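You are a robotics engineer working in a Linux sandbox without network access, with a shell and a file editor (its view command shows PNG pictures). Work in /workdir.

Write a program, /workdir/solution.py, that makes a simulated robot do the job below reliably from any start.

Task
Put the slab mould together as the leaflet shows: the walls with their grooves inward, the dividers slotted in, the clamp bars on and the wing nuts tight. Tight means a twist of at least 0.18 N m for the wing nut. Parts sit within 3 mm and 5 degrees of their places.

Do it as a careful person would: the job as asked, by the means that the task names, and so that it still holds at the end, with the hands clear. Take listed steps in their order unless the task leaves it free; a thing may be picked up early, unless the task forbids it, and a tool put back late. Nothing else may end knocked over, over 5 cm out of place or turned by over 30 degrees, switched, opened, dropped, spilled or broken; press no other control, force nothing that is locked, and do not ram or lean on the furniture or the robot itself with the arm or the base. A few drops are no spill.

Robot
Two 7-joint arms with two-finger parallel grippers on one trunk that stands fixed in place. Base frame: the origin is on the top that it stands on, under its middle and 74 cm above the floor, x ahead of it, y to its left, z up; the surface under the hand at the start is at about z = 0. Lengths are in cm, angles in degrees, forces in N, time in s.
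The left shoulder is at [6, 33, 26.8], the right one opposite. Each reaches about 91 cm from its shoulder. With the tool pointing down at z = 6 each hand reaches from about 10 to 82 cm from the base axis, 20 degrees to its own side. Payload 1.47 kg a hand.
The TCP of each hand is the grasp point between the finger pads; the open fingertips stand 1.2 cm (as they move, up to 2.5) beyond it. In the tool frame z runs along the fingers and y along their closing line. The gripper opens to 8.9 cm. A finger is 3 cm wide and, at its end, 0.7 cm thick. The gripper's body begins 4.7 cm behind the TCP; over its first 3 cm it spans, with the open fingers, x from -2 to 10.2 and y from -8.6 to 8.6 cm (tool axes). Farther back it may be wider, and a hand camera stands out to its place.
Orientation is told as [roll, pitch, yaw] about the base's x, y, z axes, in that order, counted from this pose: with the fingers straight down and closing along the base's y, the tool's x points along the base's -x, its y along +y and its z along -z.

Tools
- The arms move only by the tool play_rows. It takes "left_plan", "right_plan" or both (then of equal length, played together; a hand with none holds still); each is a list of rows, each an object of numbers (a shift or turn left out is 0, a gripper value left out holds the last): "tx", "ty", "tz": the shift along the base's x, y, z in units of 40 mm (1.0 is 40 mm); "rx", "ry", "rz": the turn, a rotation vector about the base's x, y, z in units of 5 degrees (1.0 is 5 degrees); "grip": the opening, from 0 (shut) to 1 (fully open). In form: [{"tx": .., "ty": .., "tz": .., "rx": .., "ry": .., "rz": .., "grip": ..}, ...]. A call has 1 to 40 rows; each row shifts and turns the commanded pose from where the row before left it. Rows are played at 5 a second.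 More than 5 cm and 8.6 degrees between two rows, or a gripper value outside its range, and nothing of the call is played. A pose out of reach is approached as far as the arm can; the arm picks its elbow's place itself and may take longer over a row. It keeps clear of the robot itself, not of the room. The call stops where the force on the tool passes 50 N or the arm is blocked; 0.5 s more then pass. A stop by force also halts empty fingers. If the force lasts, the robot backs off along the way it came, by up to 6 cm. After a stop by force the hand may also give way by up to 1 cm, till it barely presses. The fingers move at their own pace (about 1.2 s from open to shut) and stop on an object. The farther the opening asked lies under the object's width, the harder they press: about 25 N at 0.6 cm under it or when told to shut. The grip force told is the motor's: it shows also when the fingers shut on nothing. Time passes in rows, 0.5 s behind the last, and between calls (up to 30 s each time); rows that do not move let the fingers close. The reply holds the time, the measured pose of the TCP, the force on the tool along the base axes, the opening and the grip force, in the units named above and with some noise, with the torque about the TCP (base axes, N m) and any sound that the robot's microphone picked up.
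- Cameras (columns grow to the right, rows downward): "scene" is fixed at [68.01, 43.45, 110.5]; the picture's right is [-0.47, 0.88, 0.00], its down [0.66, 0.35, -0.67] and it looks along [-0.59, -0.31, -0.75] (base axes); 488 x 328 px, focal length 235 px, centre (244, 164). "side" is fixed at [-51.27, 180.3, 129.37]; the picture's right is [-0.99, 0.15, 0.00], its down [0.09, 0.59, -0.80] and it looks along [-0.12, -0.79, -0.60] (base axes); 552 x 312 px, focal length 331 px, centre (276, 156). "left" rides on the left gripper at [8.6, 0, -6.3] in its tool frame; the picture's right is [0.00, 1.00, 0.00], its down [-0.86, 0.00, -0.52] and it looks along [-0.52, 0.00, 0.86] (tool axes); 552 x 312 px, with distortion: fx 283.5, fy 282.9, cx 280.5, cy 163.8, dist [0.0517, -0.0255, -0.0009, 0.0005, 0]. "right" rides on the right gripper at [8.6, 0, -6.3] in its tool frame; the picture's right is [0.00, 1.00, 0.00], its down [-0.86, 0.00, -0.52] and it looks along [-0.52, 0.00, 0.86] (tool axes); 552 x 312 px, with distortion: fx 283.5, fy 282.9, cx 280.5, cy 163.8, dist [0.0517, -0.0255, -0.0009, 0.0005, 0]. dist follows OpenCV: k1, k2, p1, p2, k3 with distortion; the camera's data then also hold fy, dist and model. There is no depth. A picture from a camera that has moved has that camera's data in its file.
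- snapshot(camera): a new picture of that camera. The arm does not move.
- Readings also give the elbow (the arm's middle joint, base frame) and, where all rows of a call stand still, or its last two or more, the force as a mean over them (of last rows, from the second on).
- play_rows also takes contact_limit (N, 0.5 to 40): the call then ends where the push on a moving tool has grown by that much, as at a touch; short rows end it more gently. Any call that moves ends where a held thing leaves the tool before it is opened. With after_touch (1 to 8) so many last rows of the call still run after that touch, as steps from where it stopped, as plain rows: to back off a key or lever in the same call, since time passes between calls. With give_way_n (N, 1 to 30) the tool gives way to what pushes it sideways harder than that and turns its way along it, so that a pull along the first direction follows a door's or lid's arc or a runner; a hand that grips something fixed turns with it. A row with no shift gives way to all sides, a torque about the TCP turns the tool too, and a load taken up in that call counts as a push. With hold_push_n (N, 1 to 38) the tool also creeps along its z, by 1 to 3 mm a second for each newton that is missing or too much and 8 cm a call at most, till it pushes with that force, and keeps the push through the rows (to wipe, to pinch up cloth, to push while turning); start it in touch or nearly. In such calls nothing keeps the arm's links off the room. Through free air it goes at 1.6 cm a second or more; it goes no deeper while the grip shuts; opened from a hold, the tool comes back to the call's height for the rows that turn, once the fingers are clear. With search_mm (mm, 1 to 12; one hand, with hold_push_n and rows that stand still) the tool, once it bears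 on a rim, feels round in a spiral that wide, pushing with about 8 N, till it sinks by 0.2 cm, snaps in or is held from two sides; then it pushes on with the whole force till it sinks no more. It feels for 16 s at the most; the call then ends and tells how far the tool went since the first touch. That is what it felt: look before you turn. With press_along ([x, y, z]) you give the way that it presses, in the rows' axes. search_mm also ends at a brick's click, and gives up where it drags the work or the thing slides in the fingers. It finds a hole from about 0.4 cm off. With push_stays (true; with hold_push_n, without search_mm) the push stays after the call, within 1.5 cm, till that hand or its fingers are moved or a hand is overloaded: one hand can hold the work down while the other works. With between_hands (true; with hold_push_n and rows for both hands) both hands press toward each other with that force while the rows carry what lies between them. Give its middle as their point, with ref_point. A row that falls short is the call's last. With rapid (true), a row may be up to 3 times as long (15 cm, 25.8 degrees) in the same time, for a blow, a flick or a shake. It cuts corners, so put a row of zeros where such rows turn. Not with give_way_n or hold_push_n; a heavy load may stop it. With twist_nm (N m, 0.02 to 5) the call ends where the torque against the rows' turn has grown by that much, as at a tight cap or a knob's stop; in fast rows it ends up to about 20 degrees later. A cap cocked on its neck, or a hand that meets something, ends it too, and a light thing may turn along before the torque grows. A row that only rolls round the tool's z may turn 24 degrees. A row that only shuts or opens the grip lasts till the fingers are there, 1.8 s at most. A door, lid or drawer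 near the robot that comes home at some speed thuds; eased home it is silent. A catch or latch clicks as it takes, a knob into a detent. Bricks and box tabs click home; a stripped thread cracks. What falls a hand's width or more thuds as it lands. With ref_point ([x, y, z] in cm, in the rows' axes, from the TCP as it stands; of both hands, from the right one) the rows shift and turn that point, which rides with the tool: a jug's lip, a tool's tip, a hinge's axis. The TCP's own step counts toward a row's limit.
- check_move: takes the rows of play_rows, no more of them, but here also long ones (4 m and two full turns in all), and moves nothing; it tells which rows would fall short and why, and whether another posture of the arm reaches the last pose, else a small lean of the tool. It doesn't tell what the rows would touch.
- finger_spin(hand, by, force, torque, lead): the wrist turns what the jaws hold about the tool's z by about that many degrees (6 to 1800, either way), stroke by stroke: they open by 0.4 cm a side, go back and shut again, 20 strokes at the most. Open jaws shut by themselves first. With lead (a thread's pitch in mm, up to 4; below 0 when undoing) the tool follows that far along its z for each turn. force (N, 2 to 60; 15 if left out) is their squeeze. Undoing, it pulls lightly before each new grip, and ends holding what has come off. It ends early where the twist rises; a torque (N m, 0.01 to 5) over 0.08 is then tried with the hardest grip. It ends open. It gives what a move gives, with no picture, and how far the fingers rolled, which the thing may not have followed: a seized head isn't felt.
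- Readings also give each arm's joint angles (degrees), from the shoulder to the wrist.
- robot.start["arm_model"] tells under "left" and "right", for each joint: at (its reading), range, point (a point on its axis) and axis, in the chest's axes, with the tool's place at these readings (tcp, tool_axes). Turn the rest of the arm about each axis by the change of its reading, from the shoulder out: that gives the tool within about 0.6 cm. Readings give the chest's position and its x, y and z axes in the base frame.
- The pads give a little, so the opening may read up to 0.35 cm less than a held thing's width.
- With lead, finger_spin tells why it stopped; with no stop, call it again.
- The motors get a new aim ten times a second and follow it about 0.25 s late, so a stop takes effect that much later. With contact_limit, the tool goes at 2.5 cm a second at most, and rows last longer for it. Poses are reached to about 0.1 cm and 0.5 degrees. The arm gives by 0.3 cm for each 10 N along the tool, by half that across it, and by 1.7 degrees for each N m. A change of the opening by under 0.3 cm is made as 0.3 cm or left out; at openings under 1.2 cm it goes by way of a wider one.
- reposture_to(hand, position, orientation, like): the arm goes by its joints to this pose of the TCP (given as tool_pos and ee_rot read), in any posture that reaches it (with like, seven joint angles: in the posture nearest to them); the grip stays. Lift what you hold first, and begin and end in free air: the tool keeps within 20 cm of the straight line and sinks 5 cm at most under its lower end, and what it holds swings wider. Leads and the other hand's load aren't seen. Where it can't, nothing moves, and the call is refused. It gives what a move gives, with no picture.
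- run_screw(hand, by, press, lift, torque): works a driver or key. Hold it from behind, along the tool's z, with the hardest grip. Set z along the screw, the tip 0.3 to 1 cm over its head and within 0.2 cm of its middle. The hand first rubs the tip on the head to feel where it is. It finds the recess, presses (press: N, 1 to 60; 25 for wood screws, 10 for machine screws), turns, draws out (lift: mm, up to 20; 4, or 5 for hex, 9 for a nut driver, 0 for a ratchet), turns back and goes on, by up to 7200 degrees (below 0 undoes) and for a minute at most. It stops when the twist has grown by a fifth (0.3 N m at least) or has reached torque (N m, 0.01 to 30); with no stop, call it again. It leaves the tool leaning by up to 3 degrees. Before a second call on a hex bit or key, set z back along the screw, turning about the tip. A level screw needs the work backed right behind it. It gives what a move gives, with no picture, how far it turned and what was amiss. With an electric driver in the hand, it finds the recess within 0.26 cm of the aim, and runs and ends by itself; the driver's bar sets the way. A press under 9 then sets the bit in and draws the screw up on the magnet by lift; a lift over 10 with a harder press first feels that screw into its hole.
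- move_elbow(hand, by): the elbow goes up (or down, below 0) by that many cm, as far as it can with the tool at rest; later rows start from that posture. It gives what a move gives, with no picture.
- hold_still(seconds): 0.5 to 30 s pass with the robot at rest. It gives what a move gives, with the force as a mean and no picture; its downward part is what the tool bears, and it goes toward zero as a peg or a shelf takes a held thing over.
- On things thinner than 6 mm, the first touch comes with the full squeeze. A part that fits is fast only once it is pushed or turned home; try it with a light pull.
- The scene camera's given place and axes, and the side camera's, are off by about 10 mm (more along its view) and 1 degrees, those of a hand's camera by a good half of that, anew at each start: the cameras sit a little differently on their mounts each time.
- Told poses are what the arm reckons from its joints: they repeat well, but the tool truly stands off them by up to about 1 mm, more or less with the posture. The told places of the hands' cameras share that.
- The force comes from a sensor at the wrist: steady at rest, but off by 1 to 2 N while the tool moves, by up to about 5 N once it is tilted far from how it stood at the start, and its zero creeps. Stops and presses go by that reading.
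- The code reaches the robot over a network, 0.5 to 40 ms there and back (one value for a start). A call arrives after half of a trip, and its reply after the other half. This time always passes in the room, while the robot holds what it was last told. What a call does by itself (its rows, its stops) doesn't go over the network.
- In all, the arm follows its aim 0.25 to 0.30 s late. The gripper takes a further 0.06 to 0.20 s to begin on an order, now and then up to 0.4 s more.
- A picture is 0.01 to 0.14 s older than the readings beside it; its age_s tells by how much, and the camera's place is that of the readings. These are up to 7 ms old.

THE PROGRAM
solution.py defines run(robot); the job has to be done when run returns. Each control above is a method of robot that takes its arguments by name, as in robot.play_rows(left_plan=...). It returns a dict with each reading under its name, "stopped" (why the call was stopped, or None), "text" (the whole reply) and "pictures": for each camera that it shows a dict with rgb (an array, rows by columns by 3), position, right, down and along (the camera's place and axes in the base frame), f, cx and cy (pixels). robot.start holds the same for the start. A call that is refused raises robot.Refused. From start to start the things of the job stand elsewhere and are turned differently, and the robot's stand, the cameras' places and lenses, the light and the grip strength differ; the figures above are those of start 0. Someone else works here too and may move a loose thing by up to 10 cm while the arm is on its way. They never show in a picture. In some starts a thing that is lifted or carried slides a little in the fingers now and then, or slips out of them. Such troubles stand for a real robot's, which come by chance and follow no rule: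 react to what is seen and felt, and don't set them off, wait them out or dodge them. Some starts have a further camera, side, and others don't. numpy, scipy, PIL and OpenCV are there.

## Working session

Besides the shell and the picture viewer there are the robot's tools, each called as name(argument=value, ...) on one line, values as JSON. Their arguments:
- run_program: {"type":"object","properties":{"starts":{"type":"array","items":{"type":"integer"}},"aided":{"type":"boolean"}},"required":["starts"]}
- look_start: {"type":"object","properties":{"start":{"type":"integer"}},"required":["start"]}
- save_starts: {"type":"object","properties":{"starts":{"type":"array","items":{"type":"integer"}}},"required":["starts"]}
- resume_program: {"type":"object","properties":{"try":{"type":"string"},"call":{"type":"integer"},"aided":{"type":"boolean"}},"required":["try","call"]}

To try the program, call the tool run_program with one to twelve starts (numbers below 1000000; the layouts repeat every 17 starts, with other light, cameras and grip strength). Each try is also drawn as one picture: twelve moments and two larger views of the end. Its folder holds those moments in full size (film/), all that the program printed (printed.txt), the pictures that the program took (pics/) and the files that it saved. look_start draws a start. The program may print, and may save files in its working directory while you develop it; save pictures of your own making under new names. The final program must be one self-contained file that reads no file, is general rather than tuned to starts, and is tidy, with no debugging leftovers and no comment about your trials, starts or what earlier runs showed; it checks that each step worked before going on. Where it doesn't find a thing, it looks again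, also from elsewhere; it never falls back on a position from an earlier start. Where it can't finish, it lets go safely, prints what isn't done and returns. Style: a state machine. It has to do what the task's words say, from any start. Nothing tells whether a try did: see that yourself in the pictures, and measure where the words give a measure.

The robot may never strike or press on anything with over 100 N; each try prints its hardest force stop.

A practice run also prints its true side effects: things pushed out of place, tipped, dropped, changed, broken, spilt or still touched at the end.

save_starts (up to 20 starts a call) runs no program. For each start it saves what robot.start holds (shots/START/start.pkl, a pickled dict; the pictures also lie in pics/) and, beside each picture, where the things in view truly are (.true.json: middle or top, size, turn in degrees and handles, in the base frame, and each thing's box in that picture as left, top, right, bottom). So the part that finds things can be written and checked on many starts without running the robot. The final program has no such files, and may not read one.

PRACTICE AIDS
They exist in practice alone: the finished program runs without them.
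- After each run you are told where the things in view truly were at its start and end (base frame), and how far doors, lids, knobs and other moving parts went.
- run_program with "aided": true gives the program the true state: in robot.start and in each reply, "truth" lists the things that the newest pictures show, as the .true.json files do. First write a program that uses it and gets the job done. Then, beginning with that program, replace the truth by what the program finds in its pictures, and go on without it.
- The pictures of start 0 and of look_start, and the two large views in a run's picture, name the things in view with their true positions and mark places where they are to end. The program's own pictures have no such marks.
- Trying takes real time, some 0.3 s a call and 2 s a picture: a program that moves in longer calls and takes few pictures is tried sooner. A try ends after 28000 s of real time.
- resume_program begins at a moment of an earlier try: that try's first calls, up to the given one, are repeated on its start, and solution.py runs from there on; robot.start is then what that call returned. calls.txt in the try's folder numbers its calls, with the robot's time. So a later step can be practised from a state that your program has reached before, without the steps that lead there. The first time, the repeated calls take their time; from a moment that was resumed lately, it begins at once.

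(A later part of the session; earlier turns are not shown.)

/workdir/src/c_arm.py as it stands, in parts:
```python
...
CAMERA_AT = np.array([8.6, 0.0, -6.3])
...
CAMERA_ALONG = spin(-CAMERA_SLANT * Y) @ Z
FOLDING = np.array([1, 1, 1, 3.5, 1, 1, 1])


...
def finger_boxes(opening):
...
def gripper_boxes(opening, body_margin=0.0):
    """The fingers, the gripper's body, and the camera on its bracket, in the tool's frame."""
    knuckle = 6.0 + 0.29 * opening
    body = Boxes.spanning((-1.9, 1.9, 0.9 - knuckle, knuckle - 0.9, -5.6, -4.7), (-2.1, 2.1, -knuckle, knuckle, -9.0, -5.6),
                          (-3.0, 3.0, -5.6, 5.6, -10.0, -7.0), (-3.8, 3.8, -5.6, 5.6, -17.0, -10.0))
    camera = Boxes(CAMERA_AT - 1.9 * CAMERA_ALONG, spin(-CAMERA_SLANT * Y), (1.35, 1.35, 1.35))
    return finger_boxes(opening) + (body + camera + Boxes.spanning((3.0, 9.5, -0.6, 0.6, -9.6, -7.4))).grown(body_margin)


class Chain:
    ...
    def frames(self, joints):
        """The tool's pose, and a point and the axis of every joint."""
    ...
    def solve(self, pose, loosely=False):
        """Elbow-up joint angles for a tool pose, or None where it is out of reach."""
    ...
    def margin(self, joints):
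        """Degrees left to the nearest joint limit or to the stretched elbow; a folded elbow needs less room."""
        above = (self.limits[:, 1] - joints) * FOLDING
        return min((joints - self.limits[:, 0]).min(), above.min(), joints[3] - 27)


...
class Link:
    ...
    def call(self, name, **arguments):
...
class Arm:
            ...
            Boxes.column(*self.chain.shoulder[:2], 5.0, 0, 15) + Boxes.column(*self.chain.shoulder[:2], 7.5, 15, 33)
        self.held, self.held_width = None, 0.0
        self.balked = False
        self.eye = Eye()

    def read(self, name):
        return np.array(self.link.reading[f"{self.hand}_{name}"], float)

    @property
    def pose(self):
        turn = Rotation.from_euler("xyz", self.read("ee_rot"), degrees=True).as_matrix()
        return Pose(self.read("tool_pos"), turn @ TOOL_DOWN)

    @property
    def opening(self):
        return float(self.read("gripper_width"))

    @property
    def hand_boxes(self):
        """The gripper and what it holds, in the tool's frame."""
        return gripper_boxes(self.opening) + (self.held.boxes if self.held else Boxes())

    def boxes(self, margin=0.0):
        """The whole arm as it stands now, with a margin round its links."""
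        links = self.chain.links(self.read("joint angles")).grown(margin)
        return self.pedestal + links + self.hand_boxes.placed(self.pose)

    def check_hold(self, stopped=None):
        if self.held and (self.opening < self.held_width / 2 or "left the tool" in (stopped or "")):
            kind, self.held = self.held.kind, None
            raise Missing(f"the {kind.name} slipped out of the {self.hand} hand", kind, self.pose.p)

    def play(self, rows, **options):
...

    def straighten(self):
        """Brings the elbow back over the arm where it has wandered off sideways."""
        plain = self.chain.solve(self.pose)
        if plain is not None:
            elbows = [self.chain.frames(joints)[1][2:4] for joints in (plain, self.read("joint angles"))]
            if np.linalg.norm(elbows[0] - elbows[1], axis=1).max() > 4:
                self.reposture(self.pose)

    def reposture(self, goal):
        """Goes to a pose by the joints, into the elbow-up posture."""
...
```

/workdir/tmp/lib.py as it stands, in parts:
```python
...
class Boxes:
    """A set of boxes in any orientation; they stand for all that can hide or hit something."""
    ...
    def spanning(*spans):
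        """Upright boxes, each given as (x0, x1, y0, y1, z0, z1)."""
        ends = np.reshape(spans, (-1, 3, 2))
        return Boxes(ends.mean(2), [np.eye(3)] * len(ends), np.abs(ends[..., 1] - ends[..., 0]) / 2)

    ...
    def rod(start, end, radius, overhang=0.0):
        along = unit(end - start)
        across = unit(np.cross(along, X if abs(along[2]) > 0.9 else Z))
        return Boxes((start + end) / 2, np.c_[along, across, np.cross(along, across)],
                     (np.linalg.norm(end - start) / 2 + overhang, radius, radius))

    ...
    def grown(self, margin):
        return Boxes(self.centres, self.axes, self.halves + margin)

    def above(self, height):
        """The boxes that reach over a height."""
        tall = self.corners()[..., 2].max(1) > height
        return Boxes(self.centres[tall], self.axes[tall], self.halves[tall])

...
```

```bash
cd /workdir && cat dry.py off.py t23.py t20.py; cat src/exp5.py src/devlog.py 2>/dev/null || (ls; cat exp5.py devlog.py); cat build.sh res.sh
```

```text
"""offline dry run: python dry.py RUN [v]"""
from off import *
import off
run_=sys.argv[1]; verbose=len(sys.argv)>2
S=pickle.load(open(f'runs/{run_}/states.pkl','rb'))
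job=job_at(run_,sorted(c for c in S if c>60)[0] if 0 else [c for c in sorted(S) if state_of(run_,c).room.loose][0])
off.log=(lambda *a: print(*a)) if verbose else (lambda *a: None)
off.said=lambda t:''
for a in job.arms: a.link.reading.setdefault('text',''); a.link.reading['text']=''
STATE=['']; ROWS=[0]; WORST={}
def play(self,rows,**o):
    pose=self.pose; op=None
    for r in rows:
        pose=Pose(pose.p+4*np.array([r['tx'],r['ty'],r['tz']]),spin(5*np.array([r['rx'],r['ry'],r['rz']]))@pose.R)
        if 'grip' in r: op=r['grip']*FULL_OPEN
    ROWS[0]+=len(rows)
    j=self.chain.solve(pose,True)
    if j is None or self.chain.margin(j)<0: print('   UNREACHABLE',STATE[0],self.hand,pose.p,j)
    if j is None: return 'blocked'
    if op==0: op=WIDTH[0]
    put(self,pose,op); return None
WIDTH=[0]
Arm.play=play; Arm.reposture=lambda s,g: put(s,g); Arm.straighten=lambda s:None
Arm.settle=lambda s,g,**k: put(s,g); Arm.twist=lambda s,n: 0 if n==2 else 1
Room.view=lambda s,a: None; off.relocate=lambda *a:True; off.refit=lambda *a,**k:True
Mould.measure=lambda *a,**k: []
Job.measure=lambda *a:None
def feel(self,shift,limit=3.,step=.15):
    shift=np.array(shift,float); s=STATE[0]; touch=False
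    if s=='line_up': shift=(job.hold.place.rest[2]-job.foot)*Z; touch=True
    if s=='lay_down': shift=-2.5*Z; touch=True
    if s=='seat' and limit==4.5: shift=(job.hold.place.home-job.foot)*Z; touch=True
    if s in('let_go','run_down'): shift=-1.6*Z; touch=True
    play(self,[row(shift)]); return touch
Arm.feel=feel
def search_near(self):
    kind,pt=self.sought
    if self.plan and self.plan.spot: t=Thing(kind,self.plan.spot); self.room.loose.append(t); self.stray=t; self.plan=None; return self.choose
    print('   LOST',kind.name,pt); return None
Job.search_near=search_near
def search_wide(self): print('   NOT FOUND',self.mould.open_places()[0].kind.name); self.mould.open_places()[0].thing=Thing(self.mould.open_places()[0].kind,self.mould.target(self.mould.open_places()[0])); return self.choose
Job.search_wide=search_wide
_tn=Job.turn_nut
def tn(self,a,s,**k):
    _tn(self,a,s,**k); return STATE[0]=='tighten'
Job.turn_nut=tn
state=job.choose; t0=time.time(); out=[]
while state:
    STATE[0]=n=state.__name__; t1=time.time()
    if job.plan: WIDTH[0]=job.plan.holds[1 if n=='hand_over' else 0].grip.width if n!='let_go' else 0
    if n=='tighten': WIDTH[0]=.37; job.arms[0].link.reading.update(left_wrist_torque=[0,0,1],right_wrist_torque=[0,0,1])
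    if verbose: print('==',n)
    try: state=state()
    except Trouble as t: print('   in',n,job.plan and (job.plan.thing.kind.name,job.plan.thing.middle),end=' '); state=job.setback(state,t)
    if time.time()-t1>12: print('   SLOW',n,round(time.time()-t1))
    if n=='choose' and state and state.__name__=='hover':
        p=job.plan; out.append(p.thing.kind.name[:3]+':'+''.join(h.arm.hand[0] for h in p.holds)+('*' if p.spot else '')+'%.0f'%sum(h.cost for h in p.holds))
    if job.all_setbacks>5: break
print(run_,' '.join(out),'rows',ROWS[0],'cpu',round(time.time()-t0))
import sys,json,glob,os,pickle,time
exec(open('/workdir/tmp/lib.py').read())
log=print
from montage import montage
np.set_printoptions(precision=3,suppress=True,linewidth=200)
CAM=Pose([8.64,0,-6.24],np.c_[[0,1,0],[-.8552,0,-.5182],[-.5182,0,.8552]])
def load_view(png,eye,opening=8.87):
    j=json.load(open(png[:-4]+'.json')); j['rgb']=cv2.imread(png)[...,::-1].copy()
    v=View(j,eye,Boxes()); v.robot_boxes=gripper_boxes(opening).placed(v.told@CAM.inv()).grown(.2); v.name=os.path.basename(png); return v
def draw(v,things,k=2,reach=1.5,gamma=.8,others=()):
    im=cv2.resize(((v.rgb[...,::-1]/255.)**gamma*255).astype(np.uint8),None,fx=k,fy=k,interpolation=cv2.INTER_CUBIC)
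    c=v.colours()
    for t in things:
        m=Match(v,c,t,joined(o.boxes for o in list(things)+list(others) if o is not t).grown(.15),reach)
        for p,h in zip(v.project(m.points),m.hits):
            cv2.circle(im,tuple(((p+.5)*k-.5).round().astype(int)),1 if k>2 else 0,(0,255,0) if h else (0,0,255),-1)
    return im
def edge_report(views,thing,others=()):
    """mean outward offset in cm for every straight edge"""
    o=thing.outline; key=np.round(np.c_[o.outward,(o.points*o.outward).sum(1),o.points[:,2]],2); acc={}
    for v in views:
        m=Match(v,v.colours(),thing,joined(x.boxes for x in others if x is not thing).grown(.15),2)
        rate=(m.pull*(o.outward[m.index]@thing.pose.R.T)).sum(1)
        for i,d,r,s in zip(m.index,m.offset,rate,m.strength):
            if s>3: acc.setdefault(tuple(key[i]),[]).append((d/r,d))
    for k,a in sorted(acc.items()):
        a=np.array(a)
        if len(a)>8: print('  n',np.array(k[:2]),'at',k[3],'z',k[4],'N',len(a),'cm %.3f px %.2f mad %.2f'%(np.median(a[:,0]),np.median(a[:,1]),np.median(abs(a[:,1]-np.median(a[:,1])))))
class FakeRobot:
    def __init__(s,start): s.start=start
def load_shots(path,eyes=None):
    D=pickle.load(open(path,'rb')); link=Link(FakeRobot(D['start'])); arms=[Arm(link,h) for h in HANDS]
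    eyes=eyes or {h:Eye() for h in HANDS}; V=[]
    for s in D['shots']:
        link.reading.update(s['reading']); a=arms[HANDS.index(s['hand'])]; o=arms[1-HANDS.index(s['hand'])]
        fingers=finger_boxes(a.opening)
        v=View(s['picture'],eyes[s['hand']],TRUNK+o.boxes()+a.pedestal+fingers.placed(a.pose).grown(.15)); v.hand=s['hand']; v.truth=s['reading'].get('truth',[]); v.tag=s.get('tag'); v.tool=a.pose; V.append(v)
    return V,eyes,arms,D
def gray(a,k=1):
    lo,hi=np.percentile(a,[.2,99.9]); im=np.clip((a-lo)/(hi-lo),0,1)*255
    return cv2.resize(cv2.cvtColor(im.astype(np.uint8),cv2.COLOR_GRAY2BGR),None,fx=k,fy=k)
def all_truth(V):
    T=[]
    for v in V:
        for t in v.truth:
            if not any(t['name']==u['name'] and np.allclose(t['centre'],u['centre'],atol=.3) for u in T): T.append(t)
    return T
import base64,zlib,io
def state_of(run,call,link=None):
    S=pickle.load(open(f'runs/{run}/states.pkl','rb'))
    class U(pickle.Unpickler):
        def persistent_load(s,k): return link if k=='link' else None if k=='view' else globals()[k]
    return U(io.BytesIO(zlib.decompress(base64.b64decode(S[call])))).load()[0]
def load_run(run,call):
    job=state_of(run,call); V,eyes,arms,D=load_shots(f'runs/{run}/shots.pkl',{a.hand:a.eye for a in job.arms})
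    for a in job.arms: a.link=arms[0].link
    return V,job

def job_at(run,call):
    D=pickle.load(open(f'runs/{run}/shots.pkl','rb')); link=Link(FakeRobot(D['start'])); job=state_of(run,call,link)
    link.reading.update(getattr(job,'reading',{})); upgrade(job); return job
def put(arm,pose,opening=None):
    r=arm.link.reading; r[arm.hand+'_tool_pos']=pose.p; r[arm.hand+'_ee_rot']=Rotation.from_matrix(pose.R@TOOL_DOWN).as_euler('xyz',degrees=True); r[arm.hand+'_joint angles']=arm.chain.solve(pose,True)
    if opening is not None: r[arm.hand+'_gripper_width']=opening

def upgrade(job):
    job.room.__dict__.setdefault('chance',np.random.default_rng(0))
    for a in job.arms: a.__dict__.setdefault('balked',False)
    m=job.room.mould
    if m:
        m.__dict__.setdefault('untried',[m.steps[-1][c] for c in (0,3,1,2)]*2)
        for p in m.places: p.home=THREAD_TOP if p.kind is NUT else p.pose.p[2]
from t20 import *
for n in map(int,sys.argv[1:]) if len(sys.argv)>1 else range(17):
    out=[]
    for k in range(6):
        job=job_of(n); build(job,k)
        job.room.loose=[t for t in job.room.loose if k<5 or t.kind is not NUT]
        for p in job.mould.steps[k]:
            puts=job.planner.puts([p]); b={}
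            for h in puts[::-1]: b[h.arm.hand[0]]=h.cost
            out.append(''.join('%s%.0f'%x for x in sorted(b.items())) or 'NONE(%.0f,%.0f)'%tuple(job.mould.target(p).p[:2]))
        out.append('|')
    print(n,' '.join(out),flush=True)
from off import *
def job_of(n):
    r=glob.glob(f'runs/02[23]_start{n}')[0][5:] if n!=2 else '015_start2'
    S=pickle.load(open(f'runs/{r}/states.pkl','rb')); return job_at(r,[c for c in sorted(S) if state_of(r,c).room.loose][0])
def build(job,steps=5):
    for step in job.mould.steps[:steps]:
        for p in step: p.thing=Thing(p.kind,job.mould.target(p))
    kinds={p.kind for s in job.mould.steps[:steps] for p in s}
    job.room.loose=[t for t in job.room.loose if t.kind not in kinds]
if __name__=='__main__':
  for n,at in ((0,(44.7,7.7)),(5,(14,-4)),(6,(14.7,26.6)),(8,(15,25.5)),(10,(9.3,14)),(11,(7.3,-9.9)),(12,(10.6,-4.3)),(14,(18.8,37.4)),(16,(2.6,-18)),(7,(9,2)),(7,(12,-18)),(13,(3,45)),(13,(21,44))):
    job=job_of(n); build(job); room=job.room
    nut=min((t for t in room.loose if t.kind is NUT),key=lambda t:np.linalg.norm(t.middle[:2]-at))
    print('layout',n,nut.middle,'yaw',round(nut.pose.yaw))
    for arm in job.arms:
        obs=room.obstacles(arm,[nut],False); line=[]
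        for pitch in (-36,-24,-12,0,12,24,36,48,58):
            best=(-99,); cnt=0
            for yaw in range(0,360,15):
                R=tool_axes(yaw,pitch); tip=Pose(nut.middle,R).at_height(nut.middle[2]-.45+1.5*abs(R[2,0])); pose=tip.backed(2.5)
                j=arm.chain.solve(pose,True)
                if j is None: continue
                h=gripper_boxes(3.2).placed(pose); a=h.distance(room.obstacles(arm,[nut],False).above(1.0)); b=h.distance(arm.pedestal); c=arm.chain.links(j).distance(obs)+1; m=arm.chain.margin(j)
                s=min(a,b,c,m/5); best=max(best,(s,'hpl m'[int(np.argmin([a,b,c,99,m/5]))])); cnt+=s>1
            line.append('%d:%s'%(pitch,'-' if best[0]<-50 else '%.1f%s(%d)'%(*best,cnt)))
        print('   ',arm.hand[0],' '.join(line))
an1.py
ba.py
base_lib.py
build.sh
cal1.py
devlog.py
dry.py
exp1.py
exp2.py
exp3.py
exp4.py
exp5.py
exp6.py
exp7.py
exp8.py
exp9.py
fit_base.py
fit_div.py
fit_walls.py
fitgeo.py
gripfit.py
layouts.py
lg.sh
montage.py
o1.py
o2.py
off.py
out.txt
pics
res.sh
runs
shots
show.py
show_truth.py
solution.py
src
start0
t1.py
t10.py
t11.py
t12.py
t13.py
t14.py
t15.py
t16.py
t17.py
t2.py
t20.py
t21.py
t22.py
t23.py
t3.py
t4.py
t5.py
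t6.py
t7.py
t8.py
t9.py
tmp
vlib.py

def run(robot):
    if RESUME: CALLS[0]=RESUME[0]; job,state=load_state(robot,RESUME[1])
    else: job=Job(robot); state=job.look_around
    t0=time.time(); JOB[0]=job
    try:
        while state:
            save_state(job,state)
            TAG[0]=state.__name__; log('==',state.__name__,'call',CALLS[0],'real',round(time.time()-t0),'clock',job.arms[0].link.reading['clock'],'shot',len(SHOTS))
            if STOP(job,state): break
            try: state=state()
            except Trouble as trouble: state=job.setback(state,trouble)
        log('end',round(time.time()-t0),len(SHOTS),'setbacks',job.all_setbacks)
    except Exception:
        import traceback; log(traceback.format_exc()); print(traceback.format_exc())
    finally: dump(robot)


# ================= dev only
import pickle, time
np.set_printoptions(precision=3,suppress=True,linewidth=200)
OUT=open('out.txt','w')
def log(*a): print(*a,file=OUT,flush=True)
def st(tag,a): log(tag,a.hand,a.pose.p,a.read('ee_rot'),a.read('joint angles'),'F',a.read('contact_force'),'T',a.read('wrist_torque'),'w',a.opening,a.read('grasp_force'))
SHOTS=[]; TAG=['']
_view=Room.view
def _v(self,arm):
    v=_view(self,arm); r=arm.link.reading
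    SHOTS.append(dict(hand=arm.hand,tag=TAG[0],picture=r['pictures'][arm.hand],reading={k:x for k,x in r.items() if k not in('pictures','text')})); v.number=len(SHOTS)-1
    return v
Room.view=_v
_ti=Trouble.__init__
def _t(self,*a): log('   TROUBLE',*a); Exception.__init__(self,*a)
Trouble.__init__=_t
_rep=Arm.reposture
def _r(self,goal): log('   reposture',self.hand,self.read('joint angles')); _rep(self,goal)
Arm.reposture=_r
def dump(robot): pickle.dump(dict(shots=SHOTS,start={k:v for k,v in robot.start.items() if k!='pictures'}),open('shots.pkl','wb'))
_arr=Arm.arrive
def _a(self,rows,goal):
    j=self.read('joint angles')
    try: _arr(self,rows,goal)
    except Trouble:
        log('     from',j,'goal',goal.p,self.chain.solve(goal,True)); st('     at',self); log('     ',said(self.link.reading['text'])); raise
Arm.arrive=_a
import io, base64, zlib
CALLS=[0]
_call=Link.call
def _c(self,name,**k):
    r=_call(self,name,**k); CALLS[0]+=1; return r
Link.call=_c
def _named():
    d={k:v for k,v in globals().items() if isinstance(v,(type,Kind)) and getattr(v,'__module__','')==Kind.__module__}
    return d
class _P(pickle.Pickler):
    def persistent_id(s,o):
        if isinstance(o,Link): return 'link'
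        if isinstance(o,View): return 'view'
        return s.names.get(id(o))
def save_state(job,state):
    f=io.BytesIO(); p=_P(f); p.names={id(v):k for k,v in _named().items()}; job.reading={k:x for k,x in job.arms[0].link.reading.items() if k not in('pictures','text','truth')}; p.dump((job,state.__name__))
    STATES[CALLS[0]]=base64.b64encode(zlib.compress(f.getvalue())).decode()
STATES={}
def load_state(robot,text):
    link=Link(robot)
    class U(pickle.Unpickler):
        def persistent_load(s,k): return link if k=='link' else None if k=='view' else globals()[k]
    job,name=U(io.BytesIO(zlib.decompress(base64.b64decode(text)))).load()
    job.views=[]
    return job,getattr(job,name)
def dump(robot):
    pickle.dump(dict(shots=SHOTS,start={k:v for k,v in robot.start.items() if k!='pictures'}),open('shots.pkl','wb'))
    pickle.dump(STATES,open('states.pkl','wb'))
RESUME=None
JOB=[None]
def STOP(job,state): return False
_ls=load_state
def load_state(robot,text):
    job,state=_ls(robot,text)
    for t in job.room.things+([job.plan.thing] if job.plan else []): t.views=[v for v in t.views if v]
    job.room.__dict__.setdefault('chance',np.random.default_rng(0))
    for a in job.arms: a.__dict__.setdefault('balked',False)
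    m=job.room.mould
    if m:
        m.__dict__.setdefault('untried',[m.steps[-1][c] for c in (0,3,1,2)]*2)
        for p in m.places: p.home=THREAD_TOP if p.kind is NUT else p.pose.p[2]
    return job,state
def said(t): return ' | '.join(l for l in t.split('\n') if not l.startswith(('left_','right_','chest','clock')) and 'joints allow' not in l)[:400]
#!/bin/bash
# usage: build.sh [extra dev files]; without extras: the final program (log lines stripped)
cd /workdir
if [ $# -eq 0 ]; then cat src/*.py | grep -v '^\s*log(' > solution.py; else cat src/*.py "$@" > solution.py; fi
cat src/*.py > tmp/lib.py
#!/bin/bash
# usage: res.sh RUN CALL [exp]  -> solution.py that resumes there
cd /workdir; python - "$1" "$2" <<'P'
import pickle,sys
S=pickle.load(open(f'runs/{sys.argv[1]}/states.pkl','rb')); c=int(sys.argv[2])
open('tmp/resume.py','w').write(f'\nRESUME=({c},{S[c]!r})\n')
P
./build.sh devlog.py tmp/resume.py ${3:-exp5.py}
```

```bash
cd /workdir; cat src/f_nuts.py
```

```text
# ---------------------------------------------------------------- finding wing nuts

def goldness(colours):
    red, green, blue = np.moveaxis(colours, -1, 0)
    return np.clip(((np.minimum(red, green) - blue) / (np.maximum(red, green) + 8) - 0.2) / 0.2, 0, 1)


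def nearest_views(views, point, blockers, count):
    """The nearest views that show a point."""
    showing = [view for view in views if view.within(view.project(point), 10)
               and not (blockers + view.robot_boxes).hide(point[None], view.pose.p)[0]]
    return sorted(showing, key=lambda view: np.linalg.norm(point - view.pose.p))[:count]


class NutSight:
    """The brass-coloured patches around a point in some views, to be compared with a wing nut's silhouette."""

    SIDE, PITCH = 40, 0.17

    def __init__(self, views, point, blockers):
        self.views = nearest_views(views, point, blockers, 6)
        grid = np.stack(np.meshgrid(*[np.arange(self.SIDE) - (self.SIDE - 1) / 2] * 2), -1)
        self.frames, gold, trust = [], [], []
        for view in self.views:
            distance = view.pose.local(point)[2]
            centre, scale = view.project(point), self.PITCH * view.focal[0] / distance
            pixels = centre + scale * grid
            self.frames.append((centre, scale))
            gold.append(sample(goldness(view.colours(0.4)), pixels))
            glare = cv2.dilate((view.rgb[..., :2].min(2) > 235) * np.float32(1), np.ones((3, 3)))
            clear = (0.3 * view.free_mask() + 0.7 * view.free_mask(blockers)) * (1 - glare)
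            trust.append(sample(clear, pixels) * min(1, 25 / distance))
        self.gold, self.trust = np.array(gold), np.array(trust)

    def silhouettes(self, pose):
        images = np.zeros((len(self.views), 3 * self.SIDE, 3 * self.SIDE), np.float32)
        corners = pose(NUT_PIECES)
        for image, view, (centre, scale) in zip(images, self.views, self.frames):
            for piece in ((view.project(corners) - centre) / scale + self.SIDE / 2) * 3 - 0.5:
                cv2.fillConvexPoly(image, cv2.convexHull((16 * piece).round().astype(np.int32)), 1.0, shift=4)
        return np.array([cv2.resize(image, None, fx=1 / 3, fy=1 / 3, interpolation=cv2.INTER_AREA) for image in images])

    def weighed(self, images, blur):
        return np.ravel([cv2.GaussianBlur(image, (0, 0), blur) for image in images * self.trust])

    def misfit(self, pose, blur):
        return self.weighed(self.silhouettes(pose) - self.gold, blur)

    def quality(self, pose):
        """Overlap of the silhouettes and the brass colour in and around them."""
        shapes = self.silhouettes(pose)
        near = np.array([cv2.dilate(shape, np.ones((9, 9))) for shape in shapes]) * self.trust
        return float((np.minimum(shapes, self.gold) * near).sum() / max((np.maximum(shapes, self.gold) * near).sum(), 1))

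    def without_rims(self, rates, pose, blur):
        """Takes out of the rates what a soft picture could mimic: it makes the brass look thinner."""
        rims = np.array([shape - cv2.erode(shape, None) for shape in self.silhouettes(pose)])
        for alone in np.eye(len(rims), dtype=np.float32):
            rim = self.weighed(rims * alone[:, None, None], blur)
            rates = rates - np.outer(rim, rim @ rates) / (rim @ rim + 1e-3)
        return rates

    def adjust(self, start, doubt, frame=None, blurs=(3, 2, 1.2, 0.8, 0.8, 0.8)):
        """The nut's pose that fits best near a start; the doubt holds 3 shifts and 3 turns in a frame."""
        probes, total = np.array([0.08] * 3 + [4.0] * 3), np.zeros(6)
        frame = frame or flat(*start(NUT.middle), start.yaw)

        def posed(step):
            return frame @ Pose(step[:3], spin(step[3:])) @ frame.inv() @ start

        for blur in blurs:
            misfit = self.misfit(posed(total), blur)
            rates = np.array([self.misfit(posed(total + probe), blur) - misfit for probe in np.diag(probes)]).T / probes
            if blur < 1:
                rates = self.without_rims(rates, posed(total), blur)
            stiffness = np.maximum(doubt, 1e-3) ** -2 / blur
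            total -= np.linalg.solve(rates.T @ rates + np.diag(stiffness), rates.T @ misfit + stiffness * total)
        return posed(total)

    def locate(self, point, height_doubt=1.0):
        """The nut near a point, however it lies, and how well it fits."""
        def resting(middle, yaw, tilt):
            return Pose(middle, spin(yaw * Z) @ spin(tilt * X)).backed(NUT.height / 2)

        point = self.adjust(resting(point, 0, 115), (1, 1, height_doubt, 0, 0, 0), blurs=(5, 4, 4))(NUT.middle)
        starts = [resting(point, yaw, tilt) for tilt in (115, 0) for yaw in range(0, 360, 20)]
        starts = sorted(starts, key=lambda pose: np.linalg.norm(self.misfit(pose, 1.5)))[:5]
        pose = max((self.adjust(start, (1, 1, height_doubt, 12, 12, 30)) for start in starts), key=self.quality)
        return self.quality(pose), Thing(NUT, pose)


def find_nuts(views, frame, halves, heights, scenery):
    """Wing nuts that are not yet among the scenery, the plainest first."""
    blockers = joined(thing.boxes for thing in scenery)
    peaks, found = [], []
    for height in heights:
        plan = TopView(views, goldness, frame.at_height(height), halves, 0.25, blockers.above(height))
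        blobs = cv2.GaussianBlur(plan.values, (0, 0), 3) - cv2.GaussianBlur(plan.values, (0, 0), 10)
        for _ in range(10):
            _, best, _, at = cv2.minMaxLoc(blobs)
            cv2.circle(blobs, at, 9, 0.0, -1)
            peaks.append((best, plan.place(*at)))

    def is_new(point):
        return all(np.linalg.norm(nut.middle - point) > 2.2 for nut in found + list(scenery) if nut.kind is NUT)

    for strength, point in sorted(peaks, key=lambda each: -each[0])[:12]:
        if strength > 0.12 and is_new(point):
            sight = NutSight(views, point, blockers)
            if len(sight.views) >= 2:
                quality, nut = sight.locate(point)
                log('   nut? %.2f q %.2f' % (strength, quality), point, nut.middle, len(sight.views))
                if quality > 0.55 and is_new(nut.middle) and blockers.distance(nut.boxes) > -0.5:
                    nut.views = sight.views
                    found.append(nut)
    return found
```

```bash
cd /workdir && python - <<'E'
import re
p='src/c_arm.py'; s=open(p).read()
s=s.replace('''FOLDING = np.array([1, 1, 1, 3.5, 1, 1, 1])
''','''FOLDED = 179.0  # with the elbow bent further than this, the arm has to swing it out sideways
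''')
s=s.replace('''    return finger_boxes(opening) + (body + camera + Boxes.spanning((3.0, 9.5, -0.6, 0.6, -9.6, -7.4))).grown(body_margin)
''','''    bracket = Boxes.rod(np.array([3.0, 0, -12.0]), CAMERA_AT - 3.0 * CAMERA_ALONG, 0.7)
    return finger_boxes(opening) + (body + camera + bracket).grown(body_margin)
''')
s=s.replace('''        above = (self.limits[:, 1] - joints) * FOLDING
''','''        above = self.limits[:, 1] - joints
        above[3] = 19 + 3 * (FOLDED - joints[3])
''')
s=s.replace('''    def straighten(self):
        """Brings the elbow back over the arm where it has wandered off sideways."""
        plain = self.chain.solve(self.pose)
        if plain is not None:
            elbows = [self.chain.frames(joints)[1][2:4] for joints in (plain, self.read("joint angles"))]
            if np.linalg.norm(elbows[0] - elbows[1], axis=1).max() > 4:
                self.reposture(self.pose)
''','''    @property
    def askew(self):
        """Whether the elbow has wandered off sideways without need."""
        plain = self.chain.solve(self.pose)
        if plain is None or plain[3] > FOLDED:
            return False
        elbows = [self.chain.frames(joints)[1][2:4] for joints in (plain, self.read("joint angles"))]
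        return np.linalg.norm(elbows[0] - elbows[1], axis=1).max() > 4

    def straighten(self):
        """Brings the elbow back over the arm."""
        if self.askew:
            self.link.call("move_elbow", hand=self.hand, by=30)
            self.check_hold()
        if self.askew:
            self.reposture(self.pose)
''')
open(p,'w').write(s)
E
./build.sh devlog.py exp5.py; grep -n "left the tool" -r runs/02[456]*/out.txt | head -5; cat exp9.py | head -60; python t23.py > tmp/t23.txt & cd /workdir; python t20.py; wait; cat tmp/t23.txt
```

```text
runs/026_start13/out.txt:14:   TROUBLE the left hand did not arrive: stopped in row 2 (left hand): the held thing left the tool; the commanded pose is now the measured one
runs/026_start13/out.txt:17:      stopped in row 2 (left hand): the held thing left the tool; the commanded pose is now the measured one

def run(robot):
    job,state=load_state(robot,RESUME[1]); room=job.room
    arm=job.arms[0]; az=100; sh=arm.chain.shoulder*[1,1,0]; z=12.5
    P=lambda r,roll,z=z: Pose(sh+r*direction(az)+z*Z,tool_axes(az+roll))
    def s(t): log(t,arm.link.reading['clock'],arm.pose.p,arm.read('ee_rot'),arm.read('joint angles').round(0),arm.read('elbow'),said(arm.link.reading['text'])[:200])
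    room.park(job.arms[1])
    base=job.mould.base; way=job.bench.R[:,1]; log('way',way,base.pose.p,base.pose.yaw)
    for force,d in ((10,2),(18,2.2)):
        tool=Pose(base.pose(FLOOR_TOP*Z),tool_axes(heading(way)+180)).backed(finger_reach(FULL_OPEN))
        room.go(arm,tool.raised(8)); arm.line(tool.raised(1))
        arm.feel(-2*Z,limit=3,step=.15); st('pressed',arm)
        arm.play([row()]*6+rows_between(arm.pose.moved(-d*way),arm.pose,.25),hold_push_n=force); st('drag',arm); s('drag')
        arm.line(arm.pose.raised(8))
        base.pose=base.pose.moved(d*way*.9)
        v=room.view(arm); log([t for t in arm.link.reading.get('truth',[]) if 'base' in t['name']])
        with contextlib.suppress(Trouble): job.mould.measure([v],room.things)
        log(base.pose.p,base.pose.yaw)
    room.park(arm)
layout 0 [44.745  7.738  0.592] yaw -144
    l -36:0.2h(0) -24:0.5h(0) -12:1.0h(0) 0:1.5h(1) 12:1.0h(1) 24:0.5h(0) 36:0.5h(0) 48:0.5h(0) 58:0.5h(0)
    r -36:0.2h(0) -24:0.5h(0) -12:1.0h(0) 0:1.5h(1) 12:1.0h(2) 24:0.5h(0) 36:0.5h(0) 48:0.5h(0) 58:0.1h(0)
layout 5 [13.975 -4.121  0.533] yaw -78
    l -36:1.4h(1) -24:0.4h(0) -12:0.9h(0) 0:1.4h(6) 12:1.2h(2) 24:0.6h(0) 36:1.4h(1) 48:1.3h(1) 58:0.5m(0)
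    r -36:1.5h(2) -24:1.5h(1) -12:1.0h(1) 0:1.4h(6) 12:1.2h(2) 24:1.5h(1) 36:1.5h(1) 48:0.9h(0) 58:-0.1m(0)
layout 6 [14.7   26.577  0.673] yaw 67
    l -36:2.3p(6) -24:2.2p(6) -12:-2.5m(0) 0:- 12:-2.8m(0) 24:0.3p(0) 36:1.1p(1) 48:0.7m(0) 58:-0.1m(0)
    r -36:1.2l(2) -24:-1.5l(0) -12:-4.8l(0) 0:-8.4l(0) 12:-4.8l(0) 24:-1.5l(0) 36:-0.2l(0) 48:-0.1h(0) 58:0.6h(0)
layout 8 [15.078 25.494  0.679] yaw 45
    l -36:2.7h(9) -24:3.2p(9) -12:-1.3m(0) 0:- 12:-1.6m(0) 24:1.1p(1) 36:1.7p(5) 48:0.8m(0) 58:-0.0m(0)
    r -36:1.8h(3) -24:-0.9l(0) -12:-4.2l(0) 0:-7.8l(0) 12:-4.2l(0) 24:-0.9l(0) 36:0.0h(0) 48:-0.1h(0) 58:1.5h(3)
layout 10 [ 9.27  14.067  0.57 ] yaw -149
    l -36:2.9h(9) -24:2.8h(9) -12:2.7h(9) 0:0.5m(0) 12:2.7h(8) 24:2.8h(7) 36:2.8h(7) 48:1.9m(8) 58:0.8m(0)
    r -36:2.9h(5) -24:2.7l(3) -12:0.7l(0) 0:-1.5l(0) 12:0.7l(0) 24:2.1h(3) 36:2.4l(5) 48:3.0h(6) 58:2.5h(3)
layout 11 [ 7.259 -9.873  0.58 ] yaw -47
    l -36:1.7h(2) -24:1.7h(2) -12:0.2l(0) 0:-2.1l(0) 12:0.3l(0) 24:2.0h(4) 36:2.6h(5) 48:1.6h(1) 58:1.6h(2)
    r -36:1.7h(4) -24:2.2m(6) -12:2.2m(2) 0:0.9l(0) 12:1.4h(1) 24:2.0h(8) 36:2.1h(7) 48:2.3h(2) 58:1.1m(1)
layout 12 [10.603 -4.301  0.522] yaw 95
    l -36:0.1h(0) -24:0.8h(0) -12:1.2h(1) 0:0.4l(0) 12:1.8h(1) 24:1.0h(1) 36:0.1h(0) 48:0.1h(0) 58:0.1m(0)
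    r -36:1.4h(1) -24:0.8h(0) -12:1.2h(1) 0:1.3l(3) 12:1.8h(1) 24:1.3h(2) 36:1.4h(1) 48:0.6l(0) 58:-0.6m(0)
layout 14 [18.807 37.468  0.925] yaw -119
    l -36:3.2p(8) -24:3.7p(11) -12:0.9m(0) 0:-7.5m(0) 12:0.1p(0) 24:2.5p(6) 36:2.5m(7) 48:1.3m(3) 58:0.2m(0)
    r -36:0.6h(0) -24:0.1l(0) -12:-4.1l(0) 0:-8.3l(0) 12:-4.1l(0) 24:-0.1h(0) 36:-0.2h(0) 48:-0.1h(0) 58:2.1h(2)
layout 16 [  2.619 -17.943   0.624] yaw -131
    l -36:0.3l(0) -24:-2.3l(0) -12:-3.7l(0) 0:-5.3l(0) 12:-3.7l(0) 24:-2.3l(0) 36:0.3l(0) 48:0.9h(0) 58:1.2h(1)
    r -36:3.8p(9) -24:3.5h(6) -12:2.3m(5) 0:-4.4m(0) 12:1.7m(3) 24:3.5h(6) 36:3.2p(9) 48:1.5m(6) 58:0.4m(0)
layout 7 [9.296 1.73  0.588] yaw -43
    l -36:2.4h(8) -24:2.3h(6) -12:2.2h(4) 0:-0.4l(0) 12:-0.0h(0) 24:0.6h(0) 36:1.2h(3) 48:2.7h(8) 58:2.5m(7)
    r -36:2.4h(8) -24:2.3h(6) -12:2.0l(4) 0:-0.7l(0) 12:-0.0h(0) 24:0.6h(0) 36:1.2h(3) 48:2.7h(7) 58:2.9h(7)
layout 7 [ 12.404 -18.15    0.521] yaw -18
    l -36:2.5h(3) -24:1.7h(3) -12:-0.7l(0) 0:-3.8l(0) 12:-0.7l(0) 24:1.1h(3) 36:1.0h(0) 48:3.3h(4) 58:3.3m(4)
    r -36:3.3h(7) -24:3.0h(8) -12:2.8m(5) 0:-3.4m(0) 12:2.0p(3) 24:2.9p(4) 36:2.0p(2) 48:1.6m(2) 58:0.3m(0)
layout 13 [ 2.682 45.01   0.446] yaw -163
    l -36:4.4p(12) -24:4.2p(9) -12:-0.5m(0) 0:- 12:-1.1m(0) 24:1.7p(2) 36:2.1m(5) 48:0.9m(0) 58:0.0m(0)
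    r -36:-8.2l(0) -24:-11.2l(0) -12:- 0:- 12:- 24:-11.2l(0) 36:-8.2l(0) 48:-6.7l(0) 58:-5.4l(0)
layout 13 [20.714 44.237  1.376] yaw 31
    l -36:2.2h(7) -24:2.6h(8) -12:2.5h(6) 0:-0.3m(0) 12:2.3h(5) 24:2.6h(5) 36:2.2h(6) 48:2.0m(5) 58:0.9m(0)
    r -36:-2.0h(0) -24:-3.3l(0) -12:- 0:- 12:- 24:-3.3l(0) 36:-1.7h(0) 48:-2.3h(0) 58:-2.6h(0)
0 l0r1 l0r0 | l0r1 l0r0 | l0r0 | l0r0 l0r0 | l0r0 l0r0 | r1 l1r0 l0r0 l0r0 |
1 r0 r0 | r0 r0 | r0 | r0 r0 | r0 r0 | r0 r0 r0 r1 |
2 l0r1 l0r0 | l1r0 l0r1 | l0r0 | l0r0 l0r0 | l0r0 l0r0 | l1r0 l0r0 r1 l0r0 |
3 l0r1 l0r0 | l0r0 l0r0 | l0r0 | l0r0 l0r0 | l0r0 l0r0 | l1r0 l0r0 l1r1 l1r0 |
4 l1r1 l0r0 | l0r0 l0r1 | l0r1 | l0r1 l0r1 | l0r0 l1r1 | l0r1 l0r0 NONE(19,-22) l1r0 |
5 l0r1 l0r0 | l0r0 l1r1 | l0r1 | l0r1 l0r1 | l0r0 l1r1 | l0r1 l0r0 NONE(21,-23) l1r0 |
6 l0r0 l0r0 | l0r0 l0r1 | l0r0 | l0r0 l0r0 | l0r0 l0r0 | l1r0 l0r0 l1r1 l0r0 |
7 NONE(21,-34) l3r1 | l1r1 r1 | l2r1 | l1r1 r1 | l1r1 r1 | NONE(19,-25) l1r0 NONE(19,-43) r0 |
8 l2r1 l0r0 | l0r0 l0r1 | l0r1 | l0r1 l0r1 | l0r0 l1r1 | l0r1 l0r0 NONE(19,-23) l1r0 |
9 l0r0 l1r1 | l0r0 l0r1 | l0r1 | l0r0 l0r1 | l0r0 l0r1 | l0r0 l1r0 l0r0 r1 |
10 l2r1 l0r0 | l0r0 l0r1 | l0r1 | l0r1 l0r1 | l0r0 l1r1 | l0r1 l0r0 NONE(19,-21) l1r0 |
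11 l3r2 l1r0 | l0r1 l2r1 | l1r1 | l0r1 l1r1 | l0r0 l3r1 | r1 l0r0 NONE(22,-31) r0 |
12 l1r1 l0r0 | l0r0 l0r1 | l0r1 | l0r1 l0r1 | l0r0 l0r1 | l0r1 l0r0 r4 l1r0 |
13 l6 l1r2 | l1 l1r0 | l1r1 | l1r1 l1r1 | l1 l1r0 | NONE(19,37) l0 l3 l0r1 |
14 l1r0 l0r0 | l1r0 l0r0 | l0r0 | l1r0 l0r0 | l1r0 l0r0 | l1 l0r1 l0r1 l0r0 |
15 l0r1 l0r0 | l0r0 l0r1 | l0r0 | l0r0 l0r0 | l0r0 l0r0 | l1r0 l0r0 r1 l0r0 |
16 r5 l3r1 | l1r1 r1 | l2r1 | l1r1 r1 | l1r1 r1 | r2 l1r0 NONE(22,-41) r0 |
```

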